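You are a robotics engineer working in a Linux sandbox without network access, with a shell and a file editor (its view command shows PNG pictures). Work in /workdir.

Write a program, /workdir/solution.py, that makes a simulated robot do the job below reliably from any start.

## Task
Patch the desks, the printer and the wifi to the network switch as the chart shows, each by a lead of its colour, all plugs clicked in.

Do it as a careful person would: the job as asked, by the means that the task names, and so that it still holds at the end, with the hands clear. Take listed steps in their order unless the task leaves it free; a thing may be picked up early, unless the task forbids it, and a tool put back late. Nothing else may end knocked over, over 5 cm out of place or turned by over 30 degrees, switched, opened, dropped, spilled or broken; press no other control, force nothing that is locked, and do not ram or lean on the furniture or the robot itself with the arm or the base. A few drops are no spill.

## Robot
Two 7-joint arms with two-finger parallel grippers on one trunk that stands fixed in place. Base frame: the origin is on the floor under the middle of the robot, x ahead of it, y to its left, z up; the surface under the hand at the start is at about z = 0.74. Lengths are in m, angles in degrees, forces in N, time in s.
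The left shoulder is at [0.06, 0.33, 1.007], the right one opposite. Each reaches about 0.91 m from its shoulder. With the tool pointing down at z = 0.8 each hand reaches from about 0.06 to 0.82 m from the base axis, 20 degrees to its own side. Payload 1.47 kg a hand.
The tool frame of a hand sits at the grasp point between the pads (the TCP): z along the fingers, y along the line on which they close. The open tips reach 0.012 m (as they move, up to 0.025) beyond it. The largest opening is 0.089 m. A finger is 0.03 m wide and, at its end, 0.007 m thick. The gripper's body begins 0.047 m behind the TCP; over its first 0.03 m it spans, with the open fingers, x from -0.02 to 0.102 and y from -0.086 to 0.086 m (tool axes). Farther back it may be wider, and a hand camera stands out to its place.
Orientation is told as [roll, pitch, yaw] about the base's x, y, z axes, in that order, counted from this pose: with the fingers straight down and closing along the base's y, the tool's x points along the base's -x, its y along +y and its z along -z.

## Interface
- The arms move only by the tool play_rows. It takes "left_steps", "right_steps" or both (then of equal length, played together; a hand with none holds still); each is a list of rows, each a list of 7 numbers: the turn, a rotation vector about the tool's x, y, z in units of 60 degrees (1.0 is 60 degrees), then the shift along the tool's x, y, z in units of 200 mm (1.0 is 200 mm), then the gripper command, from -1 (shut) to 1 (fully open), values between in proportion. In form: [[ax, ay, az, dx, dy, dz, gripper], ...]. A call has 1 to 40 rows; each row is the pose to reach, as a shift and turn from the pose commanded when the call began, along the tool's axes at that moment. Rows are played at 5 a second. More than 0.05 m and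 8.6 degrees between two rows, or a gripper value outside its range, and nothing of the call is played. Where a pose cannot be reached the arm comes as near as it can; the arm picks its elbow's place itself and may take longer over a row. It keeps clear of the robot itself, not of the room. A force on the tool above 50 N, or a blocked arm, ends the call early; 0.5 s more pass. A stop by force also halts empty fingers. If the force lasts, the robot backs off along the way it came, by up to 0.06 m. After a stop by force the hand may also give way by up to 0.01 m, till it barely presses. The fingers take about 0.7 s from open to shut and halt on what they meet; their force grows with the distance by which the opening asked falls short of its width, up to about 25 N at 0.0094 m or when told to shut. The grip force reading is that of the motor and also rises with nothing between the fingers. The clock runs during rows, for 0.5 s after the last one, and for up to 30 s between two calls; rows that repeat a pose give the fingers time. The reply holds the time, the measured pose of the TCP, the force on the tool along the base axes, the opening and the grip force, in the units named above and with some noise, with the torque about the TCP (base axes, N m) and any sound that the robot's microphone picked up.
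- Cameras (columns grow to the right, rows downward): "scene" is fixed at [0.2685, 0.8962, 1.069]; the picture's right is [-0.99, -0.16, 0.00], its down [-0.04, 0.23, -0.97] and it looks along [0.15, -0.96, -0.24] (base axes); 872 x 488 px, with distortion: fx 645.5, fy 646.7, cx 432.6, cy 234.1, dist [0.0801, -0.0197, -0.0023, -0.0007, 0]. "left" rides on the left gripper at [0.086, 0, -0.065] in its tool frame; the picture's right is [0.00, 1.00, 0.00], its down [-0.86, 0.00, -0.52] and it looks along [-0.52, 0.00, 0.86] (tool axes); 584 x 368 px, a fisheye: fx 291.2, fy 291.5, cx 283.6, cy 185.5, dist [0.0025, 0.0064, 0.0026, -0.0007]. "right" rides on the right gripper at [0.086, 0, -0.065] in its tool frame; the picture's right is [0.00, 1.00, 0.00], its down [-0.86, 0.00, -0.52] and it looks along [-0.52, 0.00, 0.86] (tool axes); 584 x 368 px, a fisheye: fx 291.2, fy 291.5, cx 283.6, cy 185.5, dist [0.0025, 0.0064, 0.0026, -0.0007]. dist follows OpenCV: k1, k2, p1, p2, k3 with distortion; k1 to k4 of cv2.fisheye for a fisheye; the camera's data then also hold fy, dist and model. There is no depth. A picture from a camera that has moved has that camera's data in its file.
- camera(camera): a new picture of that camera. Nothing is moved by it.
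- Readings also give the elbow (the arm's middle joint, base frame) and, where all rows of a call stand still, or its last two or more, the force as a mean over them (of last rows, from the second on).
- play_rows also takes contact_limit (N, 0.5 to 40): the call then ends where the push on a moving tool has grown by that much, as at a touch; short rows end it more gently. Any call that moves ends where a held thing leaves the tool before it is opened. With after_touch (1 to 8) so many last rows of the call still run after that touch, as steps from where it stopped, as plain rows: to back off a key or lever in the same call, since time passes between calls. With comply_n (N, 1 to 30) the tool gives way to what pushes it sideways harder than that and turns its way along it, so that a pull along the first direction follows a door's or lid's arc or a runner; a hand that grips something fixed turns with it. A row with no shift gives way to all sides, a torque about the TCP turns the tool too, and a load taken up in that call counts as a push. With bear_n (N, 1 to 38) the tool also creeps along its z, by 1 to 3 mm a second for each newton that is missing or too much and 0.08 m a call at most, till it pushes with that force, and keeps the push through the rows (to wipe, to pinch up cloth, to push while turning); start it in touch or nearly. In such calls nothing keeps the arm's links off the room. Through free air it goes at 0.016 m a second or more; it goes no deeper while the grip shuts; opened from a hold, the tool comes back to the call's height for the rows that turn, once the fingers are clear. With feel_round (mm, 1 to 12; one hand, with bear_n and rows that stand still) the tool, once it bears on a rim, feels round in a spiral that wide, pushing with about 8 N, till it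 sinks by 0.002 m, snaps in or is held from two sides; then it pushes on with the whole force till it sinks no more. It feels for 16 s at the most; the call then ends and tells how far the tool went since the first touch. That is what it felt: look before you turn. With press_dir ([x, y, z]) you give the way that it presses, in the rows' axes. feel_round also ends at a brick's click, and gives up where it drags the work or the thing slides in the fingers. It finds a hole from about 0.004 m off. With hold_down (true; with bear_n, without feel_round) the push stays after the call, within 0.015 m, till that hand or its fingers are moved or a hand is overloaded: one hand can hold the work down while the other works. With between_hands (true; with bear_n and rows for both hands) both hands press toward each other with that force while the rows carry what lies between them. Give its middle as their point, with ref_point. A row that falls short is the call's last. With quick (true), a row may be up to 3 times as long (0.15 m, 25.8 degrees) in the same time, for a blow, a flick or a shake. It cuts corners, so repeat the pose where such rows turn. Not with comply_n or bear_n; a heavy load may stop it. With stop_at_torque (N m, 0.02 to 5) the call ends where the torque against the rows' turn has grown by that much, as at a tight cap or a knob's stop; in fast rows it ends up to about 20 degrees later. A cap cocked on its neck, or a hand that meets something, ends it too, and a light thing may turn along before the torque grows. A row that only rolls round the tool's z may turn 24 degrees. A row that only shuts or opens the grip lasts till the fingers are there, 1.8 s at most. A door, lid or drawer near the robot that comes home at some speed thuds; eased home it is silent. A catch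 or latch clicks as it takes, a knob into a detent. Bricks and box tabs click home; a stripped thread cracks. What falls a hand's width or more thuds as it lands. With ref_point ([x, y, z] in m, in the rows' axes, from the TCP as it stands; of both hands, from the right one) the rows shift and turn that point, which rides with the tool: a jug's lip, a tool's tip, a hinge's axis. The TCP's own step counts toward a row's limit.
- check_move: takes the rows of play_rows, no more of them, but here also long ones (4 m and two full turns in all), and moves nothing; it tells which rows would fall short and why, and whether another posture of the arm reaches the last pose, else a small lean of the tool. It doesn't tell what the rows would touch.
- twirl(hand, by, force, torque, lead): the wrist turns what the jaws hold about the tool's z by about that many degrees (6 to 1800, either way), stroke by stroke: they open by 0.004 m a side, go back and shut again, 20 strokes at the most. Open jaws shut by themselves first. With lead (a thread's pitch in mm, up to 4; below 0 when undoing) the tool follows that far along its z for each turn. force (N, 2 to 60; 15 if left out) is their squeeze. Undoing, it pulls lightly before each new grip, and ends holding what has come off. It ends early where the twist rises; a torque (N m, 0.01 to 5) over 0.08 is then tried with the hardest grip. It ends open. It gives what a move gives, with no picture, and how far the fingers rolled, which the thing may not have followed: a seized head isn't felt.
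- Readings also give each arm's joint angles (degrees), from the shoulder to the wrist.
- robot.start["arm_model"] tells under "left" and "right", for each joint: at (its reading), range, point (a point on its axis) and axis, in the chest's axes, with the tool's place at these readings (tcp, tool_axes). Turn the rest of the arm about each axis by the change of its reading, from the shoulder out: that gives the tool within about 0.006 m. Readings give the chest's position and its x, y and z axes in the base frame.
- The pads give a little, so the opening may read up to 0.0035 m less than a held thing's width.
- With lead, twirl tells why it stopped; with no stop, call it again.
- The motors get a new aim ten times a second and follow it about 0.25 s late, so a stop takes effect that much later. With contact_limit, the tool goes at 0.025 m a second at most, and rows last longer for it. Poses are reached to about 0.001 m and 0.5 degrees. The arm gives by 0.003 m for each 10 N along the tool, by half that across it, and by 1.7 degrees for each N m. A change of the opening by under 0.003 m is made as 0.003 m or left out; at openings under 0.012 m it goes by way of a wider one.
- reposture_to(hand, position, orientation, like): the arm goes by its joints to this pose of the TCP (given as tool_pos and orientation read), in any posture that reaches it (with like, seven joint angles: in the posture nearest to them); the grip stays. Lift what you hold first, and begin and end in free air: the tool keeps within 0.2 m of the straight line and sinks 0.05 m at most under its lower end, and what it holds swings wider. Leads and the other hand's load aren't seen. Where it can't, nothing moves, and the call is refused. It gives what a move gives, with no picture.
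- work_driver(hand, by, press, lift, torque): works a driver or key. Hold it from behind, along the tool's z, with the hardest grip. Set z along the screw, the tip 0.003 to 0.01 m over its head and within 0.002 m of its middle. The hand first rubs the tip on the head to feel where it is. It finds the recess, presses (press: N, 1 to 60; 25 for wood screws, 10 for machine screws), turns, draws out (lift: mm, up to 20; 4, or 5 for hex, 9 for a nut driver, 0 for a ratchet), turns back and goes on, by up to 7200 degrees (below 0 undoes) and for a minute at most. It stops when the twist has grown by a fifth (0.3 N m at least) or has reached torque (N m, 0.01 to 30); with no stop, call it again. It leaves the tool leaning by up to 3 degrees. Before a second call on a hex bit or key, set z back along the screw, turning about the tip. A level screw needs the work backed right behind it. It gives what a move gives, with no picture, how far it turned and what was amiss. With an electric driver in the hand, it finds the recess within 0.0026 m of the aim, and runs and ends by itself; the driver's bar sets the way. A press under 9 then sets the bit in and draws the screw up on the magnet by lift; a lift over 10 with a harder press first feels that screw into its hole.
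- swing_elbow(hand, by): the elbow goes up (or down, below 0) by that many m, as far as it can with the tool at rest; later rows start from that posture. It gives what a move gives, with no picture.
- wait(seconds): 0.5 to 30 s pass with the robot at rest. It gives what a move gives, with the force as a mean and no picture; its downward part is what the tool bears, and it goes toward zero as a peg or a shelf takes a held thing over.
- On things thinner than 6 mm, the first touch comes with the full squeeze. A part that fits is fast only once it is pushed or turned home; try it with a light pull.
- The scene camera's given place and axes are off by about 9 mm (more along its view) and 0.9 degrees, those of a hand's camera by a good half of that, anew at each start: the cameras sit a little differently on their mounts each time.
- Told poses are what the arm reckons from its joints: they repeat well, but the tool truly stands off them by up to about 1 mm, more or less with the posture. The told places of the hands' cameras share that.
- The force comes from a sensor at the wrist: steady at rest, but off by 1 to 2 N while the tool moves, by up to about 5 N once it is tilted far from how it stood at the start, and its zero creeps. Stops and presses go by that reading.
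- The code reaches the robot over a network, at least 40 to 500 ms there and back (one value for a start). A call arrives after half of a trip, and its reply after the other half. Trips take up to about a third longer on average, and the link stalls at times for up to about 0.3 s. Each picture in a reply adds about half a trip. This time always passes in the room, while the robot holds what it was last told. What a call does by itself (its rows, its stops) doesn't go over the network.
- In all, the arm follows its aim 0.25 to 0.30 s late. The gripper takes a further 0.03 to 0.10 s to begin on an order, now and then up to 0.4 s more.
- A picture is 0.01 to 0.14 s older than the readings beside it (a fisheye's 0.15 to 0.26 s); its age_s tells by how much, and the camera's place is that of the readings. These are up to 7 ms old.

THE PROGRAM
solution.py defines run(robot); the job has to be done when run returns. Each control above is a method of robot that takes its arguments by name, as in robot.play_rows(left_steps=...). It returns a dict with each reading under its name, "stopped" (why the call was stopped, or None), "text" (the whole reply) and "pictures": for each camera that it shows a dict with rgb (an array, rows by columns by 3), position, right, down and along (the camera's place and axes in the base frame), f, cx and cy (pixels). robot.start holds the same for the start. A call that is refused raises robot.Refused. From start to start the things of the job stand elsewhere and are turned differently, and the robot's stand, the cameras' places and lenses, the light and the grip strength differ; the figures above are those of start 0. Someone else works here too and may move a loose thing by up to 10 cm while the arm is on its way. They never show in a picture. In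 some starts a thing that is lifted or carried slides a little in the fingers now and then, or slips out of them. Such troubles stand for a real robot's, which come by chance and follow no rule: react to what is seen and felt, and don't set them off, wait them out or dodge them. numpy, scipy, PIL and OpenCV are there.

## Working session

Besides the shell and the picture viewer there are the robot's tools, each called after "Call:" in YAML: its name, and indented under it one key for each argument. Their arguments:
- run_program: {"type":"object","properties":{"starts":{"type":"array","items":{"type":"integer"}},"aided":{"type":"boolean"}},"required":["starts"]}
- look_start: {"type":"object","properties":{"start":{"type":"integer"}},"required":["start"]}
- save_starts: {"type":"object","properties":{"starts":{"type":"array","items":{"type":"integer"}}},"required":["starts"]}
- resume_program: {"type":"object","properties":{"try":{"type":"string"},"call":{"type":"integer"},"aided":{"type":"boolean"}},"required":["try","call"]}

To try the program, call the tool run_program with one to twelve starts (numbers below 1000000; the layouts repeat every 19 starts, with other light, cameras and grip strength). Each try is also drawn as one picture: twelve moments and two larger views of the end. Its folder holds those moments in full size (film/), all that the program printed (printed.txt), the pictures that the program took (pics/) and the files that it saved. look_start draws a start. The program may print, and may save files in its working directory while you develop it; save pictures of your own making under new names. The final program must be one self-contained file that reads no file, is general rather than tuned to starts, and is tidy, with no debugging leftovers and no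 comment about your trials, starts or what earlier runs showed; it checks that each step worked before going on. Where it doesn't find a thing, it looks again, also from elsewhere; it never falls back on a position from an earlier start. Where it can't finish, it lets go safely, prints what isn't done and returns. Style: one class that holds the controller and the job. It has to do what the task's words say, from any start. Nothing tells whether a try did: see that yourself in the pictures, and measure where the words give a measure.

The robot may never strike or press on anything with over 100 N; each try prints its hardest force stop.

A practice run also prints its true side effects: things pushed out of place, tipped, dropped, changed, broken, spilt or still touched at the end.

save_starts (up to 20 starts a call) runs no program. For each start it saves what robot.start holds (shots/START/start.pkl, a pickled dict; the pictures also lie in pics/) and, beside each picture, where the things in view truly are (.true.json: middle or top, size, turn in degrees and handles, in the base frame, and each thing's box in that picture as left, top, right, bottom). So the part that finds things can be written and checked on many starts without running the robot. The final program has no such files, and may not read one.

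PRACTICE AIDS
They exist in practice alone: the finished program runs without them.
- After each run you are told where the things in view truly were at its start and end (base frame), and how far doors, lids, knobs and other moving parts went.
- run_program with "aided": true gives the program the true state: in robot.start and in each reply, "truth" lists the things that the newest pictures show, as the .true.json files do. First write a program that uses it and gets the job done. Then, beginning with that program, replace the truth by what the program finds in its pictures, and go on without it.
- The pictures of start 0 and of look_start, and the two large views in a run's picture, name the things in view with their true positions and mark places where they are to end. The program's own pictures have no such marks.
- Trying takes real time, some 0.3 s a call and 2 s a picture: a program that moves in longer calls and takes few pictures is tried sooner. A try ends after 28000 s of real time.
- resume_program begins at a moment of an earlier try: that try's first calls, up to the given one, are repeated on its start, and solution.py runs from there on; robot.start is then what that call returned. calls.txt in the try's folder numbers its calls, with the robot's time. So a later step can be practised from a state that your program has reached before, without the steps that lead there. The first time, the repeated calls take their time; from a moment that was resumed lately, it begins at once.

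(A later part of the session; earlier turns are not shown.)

Call:
run_program:
  starts: [58,59,60,63,64,65,68,70,72,73,74,75]

```text
start 58: the program ran to its end; ended at 2015 s after 1050 calls; force stops 0; side effects: none; picture: runs/027_start58/film.png
truly, at the start (base frame, m): blue patch lead middle [0.41, 0.196, 0.743]; blue plug middle [0.532, 0.199, 0.746], turned -97.0 degrees; blue plug middle [0.537, 0.164, 0.746], turned -98.0 degrees; blue patch lead middle [0.574, -0.141, 0.743]; blue plug middle [0.658, -0.161, 0.746], turned -58.0 degrees; blue plug middle [0.679, -0.195, 0.746], turned -58.0 degrees; blue patch lead middle [0.528, 0.464, 0.743]; blue plug middle [0.65, 0.497, 0.746], turned -83.0 degrees; blue plug middle [0.654, 0.458, 0.746], turned -83.0 degrees; green patch lead middle [0.431, 0.008, 0.743]; green plug middle [0.553, 0.045, 0.746], turned -82.0 degrees; green plug middle [0.558, 0.005, 0.746], turned -82.0 degrees; green patch lead middle [0.487, 0.222, 0.747]; green plug middle [0.61, 0.241, 0.746], turned -91.0 degrees; green plug middle [0.609, 0.201, 0.746], turned -91.0 degrees; green patch lead middle [0.443, -0.224, 0.743]
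truly, at the end (base frame, m): blue patch lead middle [0.55, 0.217, 0.771]; blue plug middle [0.638, 0.383, 0.78], turned -89.0 degrees; blue plug middle [0.638, 0.057, 0.78], turned -91.0 degrees; blue patch lead middle [0.55, 0.17, 0.773]; blue plug middle [0.638, 0.326, 0.78], turned -88.0 degrees; blue plug middle [0.638, 0.001, 0.78], turned -90.0 degrees; blue patch lead middle [0.528, 0.235, 0.77]; blue plug middle [0.638, 0.355, 0.78], turned -89.0 degrees; blue plug middle [0.638, 0.113, 0.78], turned -91.0 degrees; green patch lead middle [0.551, 0.108, 0.761]; green plug middle [0.638, 0.271, 0.78], turned -89.0 degrees; green plug middle [0.638, -0.055, 0.78], turned -91.0 degrees; green patch lead middle [0.525, 0.192, 0.76]; green plug middle [0.638, 0.299, 0.78], turned -89.0 degrees; green plug middle [0.638, 0.085, 0.78], turned -91.0 degrees; green patch lead middle [0.525, 0.136, 0.762]
END steps=26 seated=14 t=2014.9 real=3521 cpu=302

start 59: the program ran to its end; ended at 1880 s after 938 calls; force stops 0; side effects: none; picture: runs/027_start59/film.png
truly, at the start (base frame, m): blue patch lead middle [0.431, 0.081, 0.743]; blue plug middle [0.553, 0.116, 0.746], turned -83.0 degrees; blue plug middle [0.558, 0.076, 0.746], turned -83.0 degrees; blue patch lead middle [0.369, -0.111, 0.747]; blue plug middle [0.495, -0.135, 0.747], turned -109.0 degrees; blue plug middle [0.473, -0.187, 0.747], turned -116.0 degrees; blue patch lead middle [0.307, 0.374, 0.743]; blue plug middle [0.434, 0.376, 0.746], turned -98.0 degrees; blue plug middle [0.428, 0.336, 0.746], turned -98.0 degrees; green patch lead middle [0.36, -0.134, 0.757]; green plug middle [0.453, -0.048, 0.748], turned -138.0 degrees; green plug middle [0.481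, -0.101, 0.748], turned 17.0 degrees; green patch lead middle [0.359, 0.126, 0.743]; green plug middle [0.47, 0.188, 0.746], turned -69.0 degrees; green plug middle [0.483, 0.15, 0.746], turned -71.0 degrees; green patch lead middle [0.37, -0.237, 0.743]
truly, at the end (base frame, m): blue patch lead middle [0.501, 0.119, 0.764]; blue plug middle [0.588, 0.283, 0.78], turned -88.0 degrees; blue plug middle [0.588, -0.042, 0.78], turned -91.0 degrees; blue patch lead middle [0.502, 0.064, 0.76]; blue plug middle [0.588, 0.227, 0.78], turned -88.0 degrees; blue plug middle [0.588, -0.098, 0.78], turned -91.0 degrees; blue patch lead middle [0.48, 0.133, 0.763]; blue plug middle [0.588, 0.255, 0.78], turned -89.0 degrees; blue plug middle [0.588, 0.014, 0.78], turned -90.0 degrees; green patch lead middle [0.475, 0.036, 0.765]; green plug middle [0.588, 0.143, 0.78], turned -90.0 degrees; green plug middle [0.588, -0.07, 0.78], turned -90.0 degrees; green patch lead middle [0.499, 0.008, 0.762]; green plug middle [0.588, 0.171, 0.779], turned -89.0 degrees; green plug middle [0.587, -0.154, 0.78], turned -91.0 degrees; green patch lead middle [0.474, 0.092, 0.766]
END steps=18 seated=16 t=1880.0 real=3432 cpu=260

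start 60: the simulator could not run this start; take another

start 63: the program ran to its end; ended at 1595 s after 852 calls; force stops 0; side effects: none; picture: runs/027_start63/film.png
truly, at the start (base frame, m): blue patch lead middle [0.418, 0.071, 0.743]; blue plug middle [0.536, 0.116, 0.746], turned -78.0 degrees; blue plug middle [0.545, 0.077, 0.746], turned -78.0 degrees; blue patch lead middle [0.561, -0.189, 0.743]; blue plug middle [0.64, -0.23, 0.746], turned -77.0 degrees; blue plug middle [0.65, -0.269, 0.746], turned -77.0 degrees; blue patch lead middle [0.565, 0.429, 0.743]; blue plug middle [0.691, 0.414, 0.746], turned -106.0 degrees; blue plug middle [0.68, 0.375, 0.746], turned -106.0 degrees; green patch lead middle [0.481, -0.158, 0.745]; green plug middle [0.59, -0.12, 0.746], turned -59.0 degrees; green plug middle [0.611, -0.154, 0.746], turned -59.0 degrees; green patch lead middle [0.378, 0.166, 0.743]; green plug middle [0.498, 0.208, 0.746], turned -80.0 degrees; green plug middle [0.505, 0.168, 0.746], turned -80.0 degrees; green patch lead middle [0.412, -0.208, 0.743]
truly, at the end (base frame, m): blue patch lead middle [0.55, 0.063, 0.766]; blue plug middle [0.638, 0.227, 0.78], turned -89.0 degrees; blue plug middle [0.638, -0.098, 0.78], turned -91.0 degrees; blue patch lead middle [0.537, 0.152, 0.766]; blue plug middle [0.638, 0.255, 0.78], turned -90.0 degrees; blue plug middle [0.638, 0.013, 0.78], turned -90.0 degrees; blue patch lead middle [0.549, 0.122, 0.769]; blue plug middle [0.638, 0.283, 0.78], turned -89.0 degrees; blue plug middle [0.637, -0.042, 0.78], turned -90.0 degrees; green patch lead middle [0.552, 0.013, 0.761]; green plug middle [0.638, 0.171, 0.78], turned -89.0 degrees; green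 plug middle [0.638, -0.154, 0.78], turned -91.0 degrees; green patch lead middle [0.525, 0.038, 0.758]; green plug middle [0.638, 0.143, 0.78], turned -89.0 degrees; green plug middle [0.637, -0.07, 0.78], turned -93.0 degrees; green patch lead middle [0.525, 0.091, 0.763]
END steps=15 seated=16 t=1595.0 real=3107 cpu=235

start 64: the program did not end by itself; ended at 201 s after 102 calls; force stops 0; side effects: none; picture: runs/027_start64/film.png
truly, at the start (base frame, m): blue patch lead middle [0.386, 0.221, 0.745]; blue plug middle [0.502, 0.158, 0.746], turned -125.0 degrees; blue plug middle [0.462, 0.122, 0.746], turned -131.0 degrees; blue patch lead middle [0.412, -0.08, 0.743]; blue plug middle [0.541, -0.089, 0.746], turned -116.0 degrees; blue plug middle [0.523, -0.125, 0.746], turned -116.0 degrees; blue patch lead middle [0.502, 0.399, 0.743]; blue plug middle [0.613, 0.459, 0.746], turned -69.0 degrees; blue plug middle [0.627, 0.422, 0.746], turned -69.0 degrees; green patch lead middle [0.353, -0.025, 0.743]; green plug middle [0.48, -0.014, 0.746], turned -94.0 degrees; green plug middle [0.477, -0.054, 0.746], turned -94.0 degrees; green patch lead middle [0.351, 0.265, 0.744]; green plug middle [0.475, 0.247, 0.746], turned -109.0 degrees; green plug middle [0.469, 0.217, 0.747], turned -104.0 degrees; green patch lead middle [0.494, -0.284, 0.743]
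truly, at the end (base frame, m): blue patch lead middle [0.373, 0.188, 0.744]; blue plug middle [0.498, 0.148, 0.746], turned -116.0 degrees; blue plug middle [0.472, 0.118, 0.746], turned -111.0 degrees; blue patch lead middle [0.412, -0.08, 0.743]; blue plug middle [0.541, -0.089, 0.746], turned -116.0 degrees; blue plug middle [0.523, -0.125, 0.746], turned -116.0 degrees; blue patch lead middle [0.502, 0.399, 0.743]; blue plug middle [0.613, 0.459, 0.746], turned -69.0 degrees; blue plug middle [0.627, 0.422, 0.746], turned -69.0 degrees; green patch lead middle [0.353, -0.025, 0.743]; green plug middle [0.48, -0.014, 0.746], turned -94.0 degrees; green plug middle [0.477, -0.054, 0.746], turned -94.0 degrees; green patch lead middle [0.344, 0.249, 0.744]; green plug middle [0.475, 0.247, 0.746], turned -99.0 degrees; green plug middle [0.451, 0.177, 0.752], turned -116.0 degrees; green patch lead middle [0.494, -0.284, 0.743]

start 65: the program did not end by itself; ended at 185 s after 104 calls; force stops 0; side effects: none; picture: runs/027_start65/film.png
truly, at the start (base frame, m): blue patch lead middle [0.291, 0.147, 0.743]; blue plug middle [0.415, 0.181, 0.746], turned -83.0 degrees; blue plug middle [0.416, 0.126, 0.746], turned -90.0 degrees; blue patch lead middle [0.449, -0.272, 0.743]; blue plug middle [0.553, -0.199, 0.746], turned -64.0 degrees; blue plug middle [0.57, -0.235, 0.746], turned -64.0 degrees; blue patch lead middle [0.377, 0.349, 0.743]; blue plug middle [0.486, 0.414, 0.746], turned -68.0 degrees; blue plug middle [0.501, 0.377, 0.746], turned -68.0 degrees; green patch lead middle [0.311, 0.017, 0.747]; green plug middle [0.435, -0.017, 0.747], turned -114.0 degrees; green plug middle [0.414, -0.056, 0.747], turned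 -116.0 degrees; green patch lead middle [0.365, 0.128, 0.744]; green plug middle [0.488, 0.161, 0.746], turned -81.0 degrees; green plug middle [0.491, 0.122, 0.746], turned -85.0 degrees; green patch lead middle [0.307, -0.151, 0.743]
truly, at the end (base frame, m): blue patch lead middle [0.291, 0.147, 0.743]; blue plug middle [0.415, 0.181, 0.746], turned -83.0 degrees; blue plug middle [0.416, 0.126, 0.746], turned -90.0 degrees; blue patch lead middle [0.449, -0.272, 0.743]; blue plug middle [0.553, -0.199, 0.746], turned -64.0 degrees; blue plug middle [0.57, -0.235, 0.746], turned -64.0 degrees; blue patch lead middle [0.377, 0.349, 0.743]; blue plug middle [0.486, 0.414, 0.746], turned -68.0 degrees; blue plug middle [0.501, 0.377, 0.746], turned -68.0 degrees; green patch lead middle [0.31, 0.051, 0.744]; green plug middle [0.445, 0.107, 0.746], turned -80.0 degrees; green plug middle [0.409, -0.055, 0.747], turned -122.0 degrees; green patch lead middle [0.365, 0.13, 0.744]; green plug middle [0.488, 0.161, 0.746], turned -82.0 degrees; green plug middle [0.491, 0.122, 0.746], turned -85.0 degrees; green patch lead middle [0.307, -0.151, 0.743]

start 68: the program ran to its end; ended at 1494 s after 820 calls; force stops 0; side effects: none; picture: runs/027_start68/film.png
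truly, at the start (base frame, m): blue patch lead middle [0.292, 0.146, 0.743]; blue plug middle [0.414, 0.113, 0.746], turned -114.0 degrees; blue plug middle [0.397, 0.076, 0.746], turned -114.0 degrees; blue patch lead middle [0.427, -0.24, 0.745]; blue plug middle [0.552, -0.242, 0.746], turned -101.0 degrees; blue plug middle [0.544, -0.281, 0.746], turned -101.0 degrees; blue patch lead middle [0.458, 0.434, 0.743]; blue plug middle [0.578, 0.395, 0.746], turned -117.0 degrees; blue plug middle [0.561, 0.36, 0.746], turned -117.0 degrees; green patch lead middle [0.303, -0.081, 0.743]; green plug middle [0.43, -0.062, 0.746], turned -88.0 degrees; green plug middle [0.428, -0.102, 0.746], turned -92.0 degrees; green patch lead middle [0.316, 0.211, 0.743]; green plug middle [0.443, 0.198, 0.746], turned -105.0 degrees; green plug middle [0.432, 0.159, 0.746], turned -105.0 degrees; green patch lead middle [0.356, -0.175, 0.743]
truly, at the end (base frame, m): blue patch lead middle [0.451, 0.063, 0.763]; blue plug middle [0.538, 0.227, 0.78], turned -88.0 degrees; blue plug middle [0.538, -0.098, 0.78], turned -91.0 degrees; blue patch lead middle [0.428, 0.131, 0.765]; blue plug middle [0.538, 0.255, 0.78], turned -88.0 degrees; blue plug middle [0.538, 0.013, 0.78], turned -90.0 degrees; blue patch lead middle [0.449, 0.121, 0.767]; blue plug middle [0.538, 0.283, 0.78], turned -89.0 degrees; blue plug middle [0.538, -0.042, 0.78], turned -91.0 degrees; green patch lead middle [0.426, 0.036, 0.761]; green plug middle [0.538, 0.143, 0.78], turned -88.0 degrees; green plug middle [0.538, -0.07, 0.78], turned -90.0 degrees; green patch lead middle [0.449, 0.009, 0.761]; green plug middle [0.538, 0.171, 0.78], turned -88.0 degrees; green plug middle [0.538, -0.154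, 0.78], turned -92.0 degrees; green patch lead middle [0.425, 0.092, 0.765]
END steps=14 seated=16 t=1494.3 real=3161 cpu=219

start 70: the simulator could not run this start; take another

start 72: the program ran to its end; ended at 2517 s after 1338 calls; force stops 0; side effects: net blue lead1 is still touched; picture: runs/027_start72/film.png
truly, at the start (base frame, m): blue patch lead middle [0.31, 0.139, 0.743]; blue plug middle [0.436, 0.159, 0.746], turned -90.0 degrees; blue plug middle [0.436, 0.119, 0.746], turned -90.0 degrees; blue patch lead middle [0.473, -0.119, 0.749]; blue plug middle [0.553, -0.182, 0.746], turned -101.0 degrees; blue plug middle [0.544, -0.22, 0.746], turned -102.0 degrees; blue patch lead middle [0.374, 0.444, 0.744]; blue plug middle [0.496, 0.446, 0.747], turned 95.0 degrees; blue plug middle [0.492, 0.404, 0.746], turned 68.0 degrees; green patch lead middle [0.348, -0.068, 0.744]; green plug middle [0.472, -0.045, 0.746], turned -92.0 degrees; green plug middle [0.473, -0.081, 0.746], turned -85.0 degrees; green patch lead middle [0.392, 0.198, 0.743]; green plug middle [0.515, 0.198, 0.746], turned -90.0 degrees; green plug middle [0.515, 0.158, 0.746], turned -90.0 degrees; green patch lead middle [0.356, -0.121, 0.744]
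truly, at the end (base frame, m): blue patch lead middle [0.167, -0.054, 0.743]; blue plug middle [0.236, 0.055, 0.746], turned -41.0 degrees; blue plug middle [0.263, 0.026, 0.746], turned -36.0 degrees; blue patch lead middle [0.471, 0.176, 0.762]; blue plug middle [0.538, 0.008, 0.78], turned -93.0 degrees; blue plug middle [0.538, 0.333, 0.78], turned -89.0 degrees; blue patch lead middle [0.45, 0.114, 0.773]; blue plug middle [0.538, -0.049, 0.78], turned 90.0 degrees; blue plug middle [0.538, 0.277, 0.78], turned 91.0 degrees; green patch lead middle [0.426, 0.139, 0.762]; green plug middle [0.538, 0.249, 0.78], turned -88.0 degrees; green plug middle [0.538, 0.036, 0.78], turned -91.0 degrees; green patch lead middle [0.199, -0.044, 0.747]; green plug middle [0.258, 0.055, 0.746], turned -21.0 degrees; green plug middle [0.278, 0.063, 0.752], turned -27.0 degrees; green patch lead middle [0.45, 0.059, 0.761]
END steps=32 seated=12 t=2516.6 real=6050 cpu=416

start 73: the program ran to its end; ended at 1877 s after 915 calls; force stops 0; side effects: none; picture: runs/027_start73/film.png
truly, at the start (base frame, m): blue patch lead middle [0.271, 0.103, 0.745]; blue plug middle [0.398, 0.08, 0.746], turned -108.0 degrees; blue plug middle [0.38, 0.04, 0.746], turned -109.0 degrees; blue patch lead middle [0.296, -0.174, 0.743]; blue plug middle [0.418, -0.139, 0.746], turned -82.0 degrees; blue plug middle [0.422, -0.173, 0.746], turned -80.0 degrees; blue patch lead middle [0.437, 0.364, 0.743]; blue plug middle [0.564, 0.366, 0.746], turned -98.0 degrees; blue plug middle [0.558, 0.326, 0.746], turned -98.0 degrees; green patch lead middle [0.392, -0.105, 0.743]; green plug middle [0.494, -0.116, 0.746], turned -69.0 degrees; green plug middle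 [0.508, -0.154, 0.746], turned -69.0 degrees; green patch lead middle [0.368, 0.141, 0.743]; green plug middle [0.494, 0.17, 0.746], turned -85.0 degrees; green plug middle [0.493, 0.13, 0.746], turned -86.0 degrees; green patch lead middle [0.349, -0.212, 0.746]
truly, at the end (base frame, m): blue patch lead middle [0.45, 0.064, 0.762]; blue plug middle [0.538, 0.226, 0.779], turned -87.0 degrees; blue plug middle [0.538, -0.098, 0.78], turned -91.0 degrees; blue patch lead middle [0.45, 0.119, 0.769]; blue plug middle [0.538, 0.283, 0.78], turned -89.0 degrees; blue plug middle [0.538, -0.042, 0.78], turned -91.0 degrees; blue patch lead middle [0.429, 0.134, 0.766]; blue plug middle [0.538, 0.255, 0.78], turned -88.0 degrees; blue plug middle [0.538, 0.013, 0.78], turned -89.0 degrees; green patch lead middle [0.437, 0.059, 0.763]; green plug middle [0.538, 0.143, 0.78], turned -90.0 degrees; green plug middle [0.538, -0.071, 0.78], turned -90.0 degrees; green patch lead middle [0.449, 0.008, 0.764]; green plug middle [0.538, 0.17, 0.779], turned -88.0 degrees; green plug middle [0.538, -0.154, 0.78], turned -92.0 degrees; green patch lead middle [0.425, 0.092, 0.762]
END steps=17 seated=16 t=1876.9 real=3558 cpu=244

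start 74: the simulator could not run this start; take another

start 75: the program ran to its end; ended at 1800 s after 851 calls; force stops 0; side effects: none; picture: runs/027_start75/film.png
truly, at the start (base frame, m): blue patch lead middle [0.354, 0.082, 0.745]; blue plug middle [0.446, 0.175, 0.746], turned -55.0 degrees; blue plug middle [0.482, 0.108, 0.746], turned -68.0 degrees; blue patch lead middle [0.473, -0.206, 0.743]; blue plug middle [0.594, -0.176, 0.746], turned -87.0 degrees; blue plug middle [0.601, -0.217, 0.746], turned -85.0 degrees; blue patch lead middle [0.42, 0.374, 0.743]; blue plug middle [0.538, 0.421, 0.746], turned -77.0 degrees; blue plug middle [0.547, 0.382, 0.746], turned -77.0 degrees; green patch lead middle [0.426, -0.12, 0.743]; green plug middle [0.531, -0.077, 0.746], turned -53.0 degrees; green plug middle [0.555, -0.109, 0.746], turned -54.0 degrees; green patch lead middle [0.426, 0.101, 0.743]; green plug middle [0.541, 0.157, 0.746], turned -74.0 degrees; green plug middle [0.552, 0.118, 0.746], turned -74.0 degrees; green patch lead middle [0.323, -0.174, 0.744]
truly, at the end (base frame, m): blue patch lead middle [0.501, 0.113, 0.761]; blue plug middle [0.588, 0.277, 0.78], turned -88.0 degrees; blue plug middle [0.588, -0.048, 0.78], turned -92.0 degrees; blue patch lead middle [0.499, 0.17, 0.768]; blue plug middle [0.588, 0.333, 0.78], turned -89.0 degrees; blue plug middle [0.588, 0.008, 0.78], turned -91.0 degrees; blue patch lead middle [0.479, 0.185, 0.765]; blue plug middle [0.588, 0.305, 0.78], turned -90.0 degrees; blue plug middle [0.588, 0.064, 0.78], turned -92.0 degrees; green patch lead middle [0.501, 0.061, 0.762]; green plug middle [0.588, 0.221, 0.78], turned -88.0 degrees; green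 plug middle [0.588, -0.104, 0.78], turned -91.0 degrees; green patch lead middle [0.475, 0.141, 0.766]; green plug middle [0.588, 0.249, 0.78], turned -90.0 degrees; green plug middle [0.588, 0.035, 0.78], turned -90.0 degrees; green patch lead middle [0.475, 0.086, 0.761]
END steps=15 seated=16 t=1800.3 real=3297 cpu=234
```

```bash
cd /workdir && ls runs | tail -20 && wc -l src/*.py && python3 sm.py 027_58 027_72 027_64 027_65; free -m
```

```text
025_start5
025_start8
026_start38
026_start48
026_start50
026_start51
026_start52
026_start53
027_start58
027_start59
027_start60
027_start63
027_start64
027_start65
027_start68
027_start70
027_start72
027_start73
027_start74
027_start75
  260 src/a_head.py
   62 src/b_chart.py
  433 src/c_leads.py
  156 src/d_plan.py
  729 src/e_job.py
  123 src/z_dev.py
 1763 total
##### 027_58
0 s0 swingrG lk3(0.57,0.20)>(0.54,0.12,-15)c3.1 w11.6
1 s0 PATCHG4 L(0.55,0.04,z6,h7) w14.4 fp(0.55,0.01,h1) R(0.55,0.01,z6,h1) w14.8 ok ok
2 s2 drawR lk49(0.37,0.09)>(0.27,0.10,165)c2.7 w4.0
3 s2 PATCHR7 L(0.45,0.12,z6,h-8) w14.4 fp(0.45,0.08,h-13) R(0.45,0.08,z7,h-13) w14.4 ok ok
4 s4 drawG lk33(0.42,0.26)>(0.32,0.28,13)c5.2 w4.4
5 s4 swingrG lk5(0.43,0.21)>(0.35,0.12,-31)c2.5 w4.4
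6 s4 PATCHG3 L(0.49,0.26,z6,h6) w14.4 fp(0.39,0.09,h-50) R(0.39,0.09,z7,h-50) w14.8 ok ok
7 s6 PATCHG5 L(0.55,-0.17,z6,h17) w14.4 fp(0.56,-0.21,h13) RF(0.56,-0.21,z6,h13) w14.8 ok ok
8 s8 drawB lk49(0.34,0.18)>(0.23,0.13,174)c5.5 w4.0
9 s8 PATCHB0 R(0.42,0.15,z6,h5) w14.8 fp(0.40,0.19,h12) L(0.40,0.19,z6,h12) w14.4 ok ok
10 s10 drawB rk41(0.53,-0.07)>(0.31,-0.16,28)c4.1 w4.4
11 s10 PATCHB2 L(0.46,-0.13,z6,h78) w14.4 fp(0.50,-0.17,h53) RF(0.50,-0.17,z6,h53) w14.8 ok ok
12 s12 swingrB lk5(0.60,0.45)>(0.42,0.29,96)c4.1 w4.4
13 s12 swinglB lk3(0.57,0.45)>(0.57,0.47,15)c1.8 w4.4
14 s12 drawB lk47(0.39,0.43)>(0.32,0.40,128)c1.9 w4.0
15 s12 swingrB lk3(0.42,0.28)>(0.38,0.17,100)c1.3 w4.4
16 s12 PATCHB1 L(0.53,0.43,z6,h30) w14.4 fp(0.40,0.14,h-74) R(0.40,0.14,z6,h-74) w14.4 ok ok
17 s14 miss:y SHORT swingrY lk3(0.51,0.36)>(0.38,0.22,120)c11. w4.4
18 s14 swingrY lk3(0.43,0.28)>(0.34,0.19,125)c4.9 w4.4
19 s14 drawY lk21(0.31,0.24)>(0.31,0.27,120)c9.4 w4.4
20 s14 NOadvance
21 s14 NOadvance
22 s14 NOadvance
23 s14 NOadvance
24 s14 NOadvance
25 s14 NOadvance
26 s14 END steps=26 seated=14 t=2014.9 real=3521 cpu=302
##### 027_72
0 s0 drawB lk51(0.42,-0.07)>(0.29,-0.04,145)c6.7 w4.3
1 s0 drawB rk41(0.30,-0.00)>(0.26,-0.01,2)c4.7 w4.3
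2 s0 PATCHB0 L(0.43,-0.11,z8,h28) w14.9 fp(0.42,-0.08,h12) R(0.42,-0.08,z8,h12) w15.6 w15.1 ok x4 ok
3 s2 miss:y unweaverG rk7(0.41,-0.07)>(0.39,-0.15,-13)c-7. w4.1
4 s2 miss:y swinglG rk7(0.40,-0.13)>(0.41,-0.11,-20)c3.7 w4.3
5 s2 miss:y swingrG rk3(0.41,-0.18)>(0.40,-0.21,-33)c1.7 w4.3
6 s2 miss:y drawG rk31(0.31,-0.08)>(0.27,-0.08,-14)c1.4 w4.3
7 s2 miss:y PATCHG4 L(0.44,-0.11,z6,h-11) w14.4 fp(0.40,-0.20,h-32) R(0.40,-0.20,z6,h-32) w14.9 ok ok
8 s4 miss:y drawG rk35(0.28,-0.06)>(0.20,-0.05,-4)c0.8 w4.3
9 s4 miss:y PATCHG3 L(0.39,-0.05,z6,h1) w14.4 fp(0.38,-0.13,h-19) R(0.38,-0.13,z6,h-19) w14.4 ok ok
10 s6 miss:y drawR lk49(0.31,0.06)>(0.18,-0.04,181)c3.7 w4.3
11 s6 miss:y PATCHR7 R(0.36,-0.00,z6,h10) w14.4 fp(0.35,0.04,h20) L(0.35,0.04,z6,h20) w14.4 ok ok
12 s8 miss:y drawB lk33(0.25,0.16)>(0.15,0.03,28)c4.3 w4.3
13 s8 miss:y drawB rk57(0.22,0.03)>(0.20,0.01,-135)c5.6 w4.3
14 s8 miss:y drawG lk33(0.33,0.23)>(0.16,0.04,29)c8.2 w4.3
15 s8 miss:g miss:y drawB rk59(0.20,0.02)>(0.20,-0.06,-123)c7.9 w4.3
16 s8 miss:g miss:y swingrB lk3(0.45,0.44)>(0.30,0.22,105)c5.9 w0.0
17 s8 miss:g miss:y swingrB lk3(0.45,0.44)>(0.30,0.21,104)c6.6 w4.3
18 s8 miss:g miss:y PATCHB2 R(0.31,0.17,z6,h-79) w14.4 fp(0.47,0.35,h-6) fp(0.47,0.35,h-6) LAY_ASIDE
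19 s8 miss:g miss:y swinglB lk3(0.43,0.36)>(0.42,0.46,200)c2.7 w4.8
20 s8 miss:g miss:y PATCHB2 L(0.46,0.47,z7,h24) w14.4 fp(0.33,0.20,h-75) R(0.33,0.20,z6,h-75) w14.4 ok ok
21 s10 miss:g drawY lk35(0.32,0.37)>(0.28,0.48,141)c12. w4.3
22 s10 miss:g swingrY lk3(0.37,0.37)>(0.30,0.16,107)c3.0 w4.3
23 s10 miss:g swinglY lk3(0.41,0.35)>(0.40,0.38,27)c1.6 w4.3
24 s10 miss:g swinglY lk3(0.40,0.38)>(0.40,0.35,18)c1.6 w4.3
25 s10 miss:g swingrY rk5(0.30,0.17)>(0.29,0.08,-79)c1.4 w4.1
26 s10 PATCHY6 L(0.43,0.32,z6,h32) w14.4 fp(0.31,0.03,h-74) R(0.31,0.03,z7,h-74) w14.4 ok snag snag snag ok
27 s12 drawG rk57(0.24,0.08)>(0.21,0.04,-145)c6.2 w4.3
28 s12 drawG lk25(0.20,0.04)>(0.20,0.01,46)c8.6 w4.3
29 s12 drawG rk57(0.21,0.02)>(0.21,-0.01,-136)c11. w4.3
30 s12 swingrG lk11(0.21,0.00)>(0.33,-0.10,-14)c8.4 w0.0
31 s12 drawG rk23(0.20,-0.01)>(0.20,-0.04,50)c13. w4.3
32 s12     if s.step >= (16 if DROPS else 32): raise KeyError('limit') KeyError: 'limit' END steps=32 seated=12 t=2516.6 real=6050 cpu=416
##### 027_64
0 s0 unweaverG lk7(0.40,0.23)>(0.39,0.20,-24)c-10 w4.8 snag
1 s0 unweaverG lk9(0.39,0.24)>(0.38,0.21,-22)c-11 w4.5
2 s0
##### 027_65
0 s0 unweavelG lk11(0.35,0.02)>(0.35,0.09,6)c-10 w3.9
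1 s0 PATCHG4 R(0.49,0.12,z6,h3) w0.0 NOpick LAY_ASIDE
2 s0 PATCHG4 L(0.48,0.16,z6,h6)
               total        used        free      shared  buff/cache   available
Mem:            3984         305        3746          13         111        3678
Swap:              0           0           0
```

```bash
cd /workdir && cat src/a_head.py src/b_chart.py
```

```text
"""Patch the panel to the network switch as the chart shows.

The hand cameras are calibrated on the two rows of ports and the chart is read.
Then, plug by plug, the bench is surveyed, the leads are traced, and a plug is
measured from close by, picked up and pushed home until it clicks. A plug that is
covered, out of reach or on its side is first moved to a clear spot.
"""
import contextlib
import functools
import itertools
from types import SimpleNamespace

import cv2
import numpy as np
from scipy.ndimage import gaussian_filter1d, map_coordinates
from scipy.optimize import least_squares, linear_sum_assignment
from scipy.spatial.transform import Rotation

HANDS = ("left", "right")
SIDE = {"left": 1, "right": -1}
OTHER = {"left": "right", "right": "left"}
BOX_OF = {"left": "panel", "right": "switch"}
COLOURS = ("blue", "green", "yellow", "red")
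UP = np.array([0.0, 0.0, 1.0])

# The equipment. Lengths are in m, angles in degrees, forces in N.
TABLE_Z = 0.74
PORTS = 8
PORT_PITCH = 0.028
PORT_HEIGHT = 0.040                     # above the table
BOX_SIZE = (0.085, 0.25, 0.075)         # depth, width, height
TABLE_DEPTH = 0.35                      # from the front edge to the boxes
TABLE_END = 0.43                        # from the boxes' middle to the left
RACK = np.array([[-0.30, -0.70, 0.0], [-0.02, -0.45, 0.255]])   # corners, from the boxes' middle
BODY = np.array([0.025, 0.014, 0.012])  # a plug's coloured body: length, width, height
NOSE_TIP = 0.027                        # ahead of the body's middle
BOOT_END = 0.022                        # behind it
SEATED_DEPTH = 0.0125                   # of the nose's tip in a port
CATCH_DEPTH = 0.0075                    # where the catch begins to resist
CORD_LENGTH = 0.42
CORD_STEP = 0.006                       # between the points of a traced cord

# The robot.
SHOULDER = np.array([0.06, 0.33, 1.007])
REACH = 0.625                           # of the wrist from the shoulder, the elbow still well bent
FOLDED = 0.17                           # the same with the elbow near its stop
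FAR_TILT = 8                            # of a hand, back toward the robot, for a port beyond that
FULL_OPENING = 0.089
LOOK_OPENING = 0.014                    # the fingers hide least when nearly shut
TIP_LENGTH = 0.0245                     # from the TCP to the nearly shut finger tips
CAMERA_IN_TOOL = np.array([0.086, 0.0, -0.065])
ELBOW_UP = [0.0, 0.0, 0.0, 110.0, 0.0, 90.0, -130.0]     # joint angles
WRIST = 0.247                           # behind the TCP
WRIST_CRANK = 0.076                     # from the tool's axis toward the shoulder
SPREAD = 0.155                          # between the two plugs as the second is taken
LEAN = 20                               # of the first hand, away from the second
SWING_Z = 0.82
CARRY_Z = 0.855
TRAVEL_Z = 0.90
HANGING_Z = 0.97                        # a lead held by both plugs is off the table
PARKING_Z = 1.06                        # over the file rack
GRIP_HEIGHT = TIP_LENGTH - 0.001        # over a plug's middle: the fingers pass over cords and seated plugs

# A plug's aim at a port: its nose's depth, left and up, and its roll and pitch.
INWARD = np.array([1.0, 0, 0, 0, 0])
SAG = np.array([0, 0, -0.43, 0, 170])   # of the arm under a push, for each m that it lags
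SEARCH = np.array([(0, left * 0.002, up * 0.0025, roll * 5, pitch * 6) for left, up, roll, pitch in (
    (0, 0, 0, 0), (0, 1, 0, 0), (0, 0, 0, 1), (0, 0, 0, -1), (0, -1, 0, 0), (0, 2, 0, 0), (1, 0, 0, 0), (-1, 0, 0, 0),
    (0, -2, 0, 0), (0, 0, 1, 0), (0, 0, -1, 0), (0, 0, 0, 2), (0, 0, 0, -2), (0, 3, 0, 0),
    (1, 1, 0, 0), (-1, 1, 0, 0), (1, -1, 0, 0), (-1, -1, 0, 0))])


# ---------------------------------------------------------------- geometry

def tool_axes(roll=0.0, pitch=0.0, yaw=0.0):
    """The tool's axes, as columns, for an orientation as the robot tells it."""
    turn = Rotation.from_euler("xyz", [roll, pitch, yaw], degrees=True)
    return turn.as_matrix() @ np.diag([-1.0, 1.0, -1.0])


def wrap(angle):
    return (angle + 180) % 360 - 180


def direction(heading):
    """The level unit vector of a heading."""
    return np.array([np.cos(np.radians(heading)), np.sin(np.radians(heading)), 0 * heading])


def heading_of(vector):
    return np.degrees(np.arctan2(vector[1], vector[0]))


def turned(pose, centre, angle):
    """A pose turned about the vertical through a centre."""
    offset = Rotation.from_euler("z", angle, degrees=True).apply([*(pose[:2] - centre[:2]), 0])
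    return np.array([*(centre[:2] + offset[:2]), *pose[2:5], pose[5] + angle])


def at_height(pose, z):
    return np.array([*pose[:2], z, *pose[3:]])


def lattice(*axes):
    """All combinations of the values along each axis, one to a row."""
    return np.stack(np.meshgrid(*axes, indexing="ij"), -1).reshape(-1, len(axes))


def port_place(box, port, right=0.0, down=0.0):
    """A point on a box's face, counted from the middle of one of its ports."""
    across, down = np.broadcast_arrays((port - (PORTS - 1) / 2) * PORT_PITCH + right, down)
    return box[:3] - across[..., None] * direction(box[3] + 90) - down[..., None] * UP


def inside_box(box, points, margin=0.0):
    """Whether points lie in a box, given by the middle of its ports and its heading."""
    offset = points - box[:3]
    depth, across = offset @ direction(box[3]), offset @ direction(box[3] + 90)
    return ((depth > -margin) & (depth < BOX_SIZE[0] + margin)
            & (np.abs(across) < BOX_SIZE[1] / 2 + margin)
            & (offset[..., 2] < BOX_SIZE[2] - PORT_HEIGHT + margin))


# ---------------------------------------------------------------- cameras

def make_view(picture, mount=None):
    """A hand camera's picture, its place corrected by the mount's shift and turn."""
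    left, _, right = np.linalg.svd(np.array([picture[k] for k in ("right", "down", "along")]).T)
    view = SimpleNamespace(
        rgb=np.asarray(picture["rgb"], np.float32), told_axes=left @ right,
        told_centre=np.array(picture["position"], float), dist=np.array(picture["dist"]),
        focal=np.array([picture["f"], picture["fy"]]),
        middle=np.array([picture["cx"], picture["cy"]]))
    return remount(view, np.zeros(6) if mount is None else mount)


def remount(view, mount):
    view.centre = view.told_centre + view.told_axes @ mount[:3]
    view.axes = view.told_axes @ Rotation.from_rotvec(mount[3:]).as_matrix()
    return view


def project(view, points):
    """The fisheye pixels of points in the base frame."""
    local = (points - view.centre) @ view.axes
    radius = np.hypot(local[..., 0], local[..., 1])
    angle = np.arctan2(radius, local[..., 2])
    bent = angle * np.polyval([*view.dist[::-1], 1.0], angle * angle)
    return local[..., :2] * (bent / np.maximum(radius, 1e-9))[..., None] * view.focal + view.middle


def lookup(image, pixels):
    """An image's values at any array of (column, row) places; zero outside it."""
    flat = pixels.reshape(-1, 2).astype(np.float32)
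    padded = np.pad(flat, ((0, -len(flat) % 1024), (0, 0))).reshape(-1, 1024, 2)
    values = cv2.remap(image, padded, None, cv2.INTER_LINEAR)
    return values.reshape(-1, *image.shape[2:])[:len(flat)].reshape(pixels.shape[:-1] + image.shape[2:])


def brightness(view, points):
    """The picture's red and green at points; blue would drown the switch's print."""
    return lookup(view.rgb, project(view, points))[..., :2].mean(-1)


# ---------------------------------------------------------------- ports

def port_template(kind, cell, blur):
    """A port: dark on the white panel, a bright frame on the dark switch."""
    fine = 8
    across, up = (np.abs(np.arange(-n * fine - fine // 2, n * fine + fine // 2) + 0.5) * cell / fine
                  for n in (round(0.011 / cell), round(0.009 / cell)))
    outside = np.maximum(across[None] - 0.007, up[:, None] - 0.005)
    if kind == "panel":
        shades = np.where(outside < 0, 0.0, 1.0)
    else:
        shades = np.select([outside < -0.0003, outside < 0.0005], [0.25, 1.0], 0.0)
    shades = cv2.resize(shades.astype(np.float32), None, fx=1 / fine, fy=1 / fine,
                        interpolation=cv2.INTER_AREA)
    return cv2.GaussianBlur(shades, (0, 0), blur / cell)


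def find_box(view, kind):
    """Search a picture for a row of ports; give the match and the box's rough place."""
    cell, level = 0.001, TABLE_Z + PORT_HEIGHT
    ys, zs = view.centre[1] + 0.4 - cell * np.arange(800), level + 0.02 - cell * np.arange(40)
    grid_y, grid_z = np.meshgrid(ys, zs)
    step = round(PORT_PITCH / cell)
    best = (-1.0, None)
    for x in np.arange(view.centre[0] + 0.12, view.centre[0] + 0.5, 0.008):
        face = brightness(view, np.stack([np.full_like(grid_y, x), grid_y, grid_z], -1))
        template = port_template(kind, cell, np.hypot(x - view.centre[0], view.centre[2] - level) / view.focal[0])
        match = cv2.dilate(cv2.matchTemplate(face, template, cv2.TM_CCOEFF_NORMED), np.ones((5, 3), np.uint8))
        width = match.shape[1] - (PORTS - 1) * step
        comb = sum(match[:, k * step:k * step + width] for k in range(PORTS)) / PORTS
        row, column = np.unravel_index(comb.argmax(), comb.shape)
        if comb[row, column] > best[0]:
            y = ys[column + template.shape[1] // 2] - (PORTS - 1) / 2 * PORT_PITCH
            ray = np.array([x, y, zs[row + template.shape[0] // 2]]) - view.centre
            best = (comb[row, column], np.append(view.centre + ray * (level - view.centre[2]) / ray[2], 0.0))
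    return best


def measure_ports(view, box, kind, search):
    """The pixels of the ports that a picture shows well, near where they are expected."""
    cell = 0.0004
    right, down = (cell * np.arange(-n, n + 1) for n in (round((h + search) / cell) for h in (0.011, 0.009)))
    found = []
    for port in range(PORTS):
        place = port_place(box, port)
        pixel, sight = project(view, place), place - view.centre
        distance = np.linalg.norm(sight)
        if np.any(np.abs(pixel - view.middle) > view.middle - 20) or sight @ direction(box[3]) < 0.45 * distance:
            continue
        face = brightness(view, port_place(box, port, right[None], down[:, None]))
        match = cv2.matchTemplate(face, port_template(kind, cell, distance / view.focal[0]), cv2.TM_CCOEFF_NORMED)
        row, column = np.unravel_index(match.argmax(), match.shape)
        if match[row, column] < (0.9 if kind == "panel" else 0.6) \
                or not (0 < row < match.shape[0] - 1 and 0 < column < match.shape[1] - 1):
            continue
        shift = []
        for line, k in ((match[row], column), (match[:, column], row)):
            before, peak, after = line[k - 1:k + 2]
            shift.append(cell * (k - (len(line) - 1) / 2 + 0.5 * (before - after) / min(before - 2 * peak + after, -1e-9)))
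        found.append((port, project(view, port_place(box, port, *shift))))
    return found


def calibrate(views, boxes, mounts):
    """Fit the boxes' places and the cameras' mounts to the ports in the views.

    Gives the boxes, the mounts and how many ports of each box agree with the fit.
    """
    def unpack(values):
        return dict(zip(boxes, values[:8].reshape(2, 4))), dict(zip(HANDS, values[8:].reshape(2, 6)))

    def misses(values):
        placed, mounted = unpack(values)
        return [project(remount(view, mounted[view.hand]), port_place(placed[kind], ports)) - pixels
                for view, kind, ports, pixels in seen]

    def residuals(values):
        miss = np.concatenate([np.zeros((0, 2)), *misses(values)]).ravel()
        return np.concatenate([
            miss / (1 + (miss / (search * 250)) ** 2) ** 0.25,
            (values[8:].reshape(2, 6) / np.repeat([0.004, 0.007], 3)).ravel(),
            (values[[2, 6]] - TABLE_Z - PORT_HEIGHT) / 0.0001, values[[3, 7]] / 0.3])

    values = np.concatenate([*boxes.values(), *mounts.values()])
    for search in (0.012, 0.008, 0.004):
        placed, mounted = unpack(values)
        seen = []
        for view, kind in itertools.product(views, boxes):
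            found = measure_ports(remount(view, mounted[view.hand]), placed[kind], kind, search)
            if len(found) >= 3:
                seen.append((view, kind, *map(np.array, zip(*found))))
        values = least_squares(residuals, values, x_scale="jac").x
    agreed = dict.fromkeys(boxes, 0)
    for (_, kind, _, _), miss in zip(seen, misses(values)):
        agreed[kind] += int(np.sum(np.linalg.norm(miss, axis=1) < 2.0))
    return (*unpack(values), agreed)


# ---------------------------------------------------------------- colours and the chart

def colour_shares(rgb, white):
    """For each pixel, how fully it has each of the leads' colours."""
    red, green, blue = np.moveaxis(cv2.GaussianBlur(rgb, (0, 0), 0.6) / white.astype(np.float32), -1, 0)
    most, least = np.maximum(np.maximum(red, green), blue), np.minimum(np.minimum(red, green), blue)
    hue = np.degrees(np.arctan2(0.866 * (green - blue), red - 0.5 * (green + blue)))
    nearest = np.abs(wrap(hue[..., None] - np.array([218, 135, 46, 0], np.float32))).argmin(-1)
    share = (most - least) / (most + 0.25) / np.array([0.56, 0.46, 0.72, 0.64], np.float32)[nearest]
    return np.eye(len(COLOURS), dtype=np.float32)[nearest] * share[..., None]


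def glyph(patch):
    """Dark print on a light ground, centred and scaled so that prints can be compared."""
    ground, ink = np.percentile(patch, 75), np.percentile(patch, 1)
    dark = np.clip((ground - patch) / max(ground - ink, 1.0), 0, 1).astype(np.float32)
    moments = cv2.moments(np.clip(dark - 0.35, 0, 1))
    mass = moments["m00"] + 1e-6
    scale = np.sqrt((moments["mu20"] + moments["mu02"]) / mass + 1e-6) / 14
    placing = np.array([[scale, 0, moments["m10"] / mass - 32 * scale], [0, scale, moments["m01"] / mass - 32 * scale]])
    dark = cv2.warpAffine(dark, placing, (64, 64), flags=cv2.INTER_LINEAR | cv2.WARP_INVERSE_MAP)
    dark = cv2.GaussianBlur(dark, (0, 0), 1.0) - cv2.GaussianBlur(dark, (0, 0), 5.0)
    return dark.ravel() / (np.linalg.norm(dark) + 1e-6)


def port_labels(views, box, kind):
    """The label over each port of a box, as most of the views show it."""
    right, down = np.arange(-0.0137, 0.0138, 0.0003)[None], np.arange(-0.031, -0.013, 0.0003)[:, None]
    sign = 1 if kind == "panel" else -1
    labels = np.median([[glyph(sign * brightness(view, port_place(box, port, right, down))) for port in range(PORTS)]
                        for view in views], axis=0)
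    return labels / np.linalg.norm(labels, axis=1, keepdims=True)


def read_chart(view, middle, labels):
    """The chart's rows, each a colour and a port on each box; none if it is not clear."""
    y, z = np.meshgrid(0.3 - 0.001 * np.arange(600), 0.5 - 0.001 * np.arange(420))
    sheet = lookup(view.rgb, project(view, middle + np.stack([0.145 + 0.13 * z, y, z], -1)))
    shades = sheet[..., :2].mean(-1)
    shares = colour_shares(sheet, np.median(sheet[shades > np.percentile(shades, 60)], axis=0))
    bars = []
    for colour in range(len(COLOURS)):
        solid = cv2.morphologyEx(np.uint8(shares[..., colour] > 0.48), cv2.MORPH_CLOSE, np.ones((1, 121), np.uint8))
        _, _, sizes, centres = cv2.connectedComponentsWithStats(cv2.morphologyEx(solid, cv2.MORPH_OPEN, np.ones((7, 7), np.uint8)))
        bars += [(*centre, size[2], colour) for size, centre in zip(sizes[1:], centres[1:]) if size[2] > 100 and size[3] < 40]
    if len(bars) != PORTS:
        return []
    pitch = np.ptp([bar[1] for bar in bars]) / (PORTS - 1)
    ports = {}
    for kind, place, half in (("panel", -0.79, 0.26), ("switch", 0.79, 0.1)):
        prints = np.array([glyph(cv2.getRectSubPix(shades, (round(2 * half * width), round(0.88 * pitch)), (x + place * width, row)))
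                           for x, row, width, _ in bars])
        likeness = prints @ labels[kind].T
        ports[kind] = linear_sum_assignment(-likeness)[1]
        own = likeness[:, ports[kind]].diagonal()
        losses = own[:, None] - likeness[:, ports[kind]]
        if own.min() < 0.4 or (losses + losses.T + np.eye(PORTS)).min() < 0.03:      # two rows might be swapped
            return []
    return [SimpleNamespace(colour=bar[3], ports={kind: int(ports[kind][k]) for kind in ports}, seated=set())
            for k, bar in enumerate(bars)]
```

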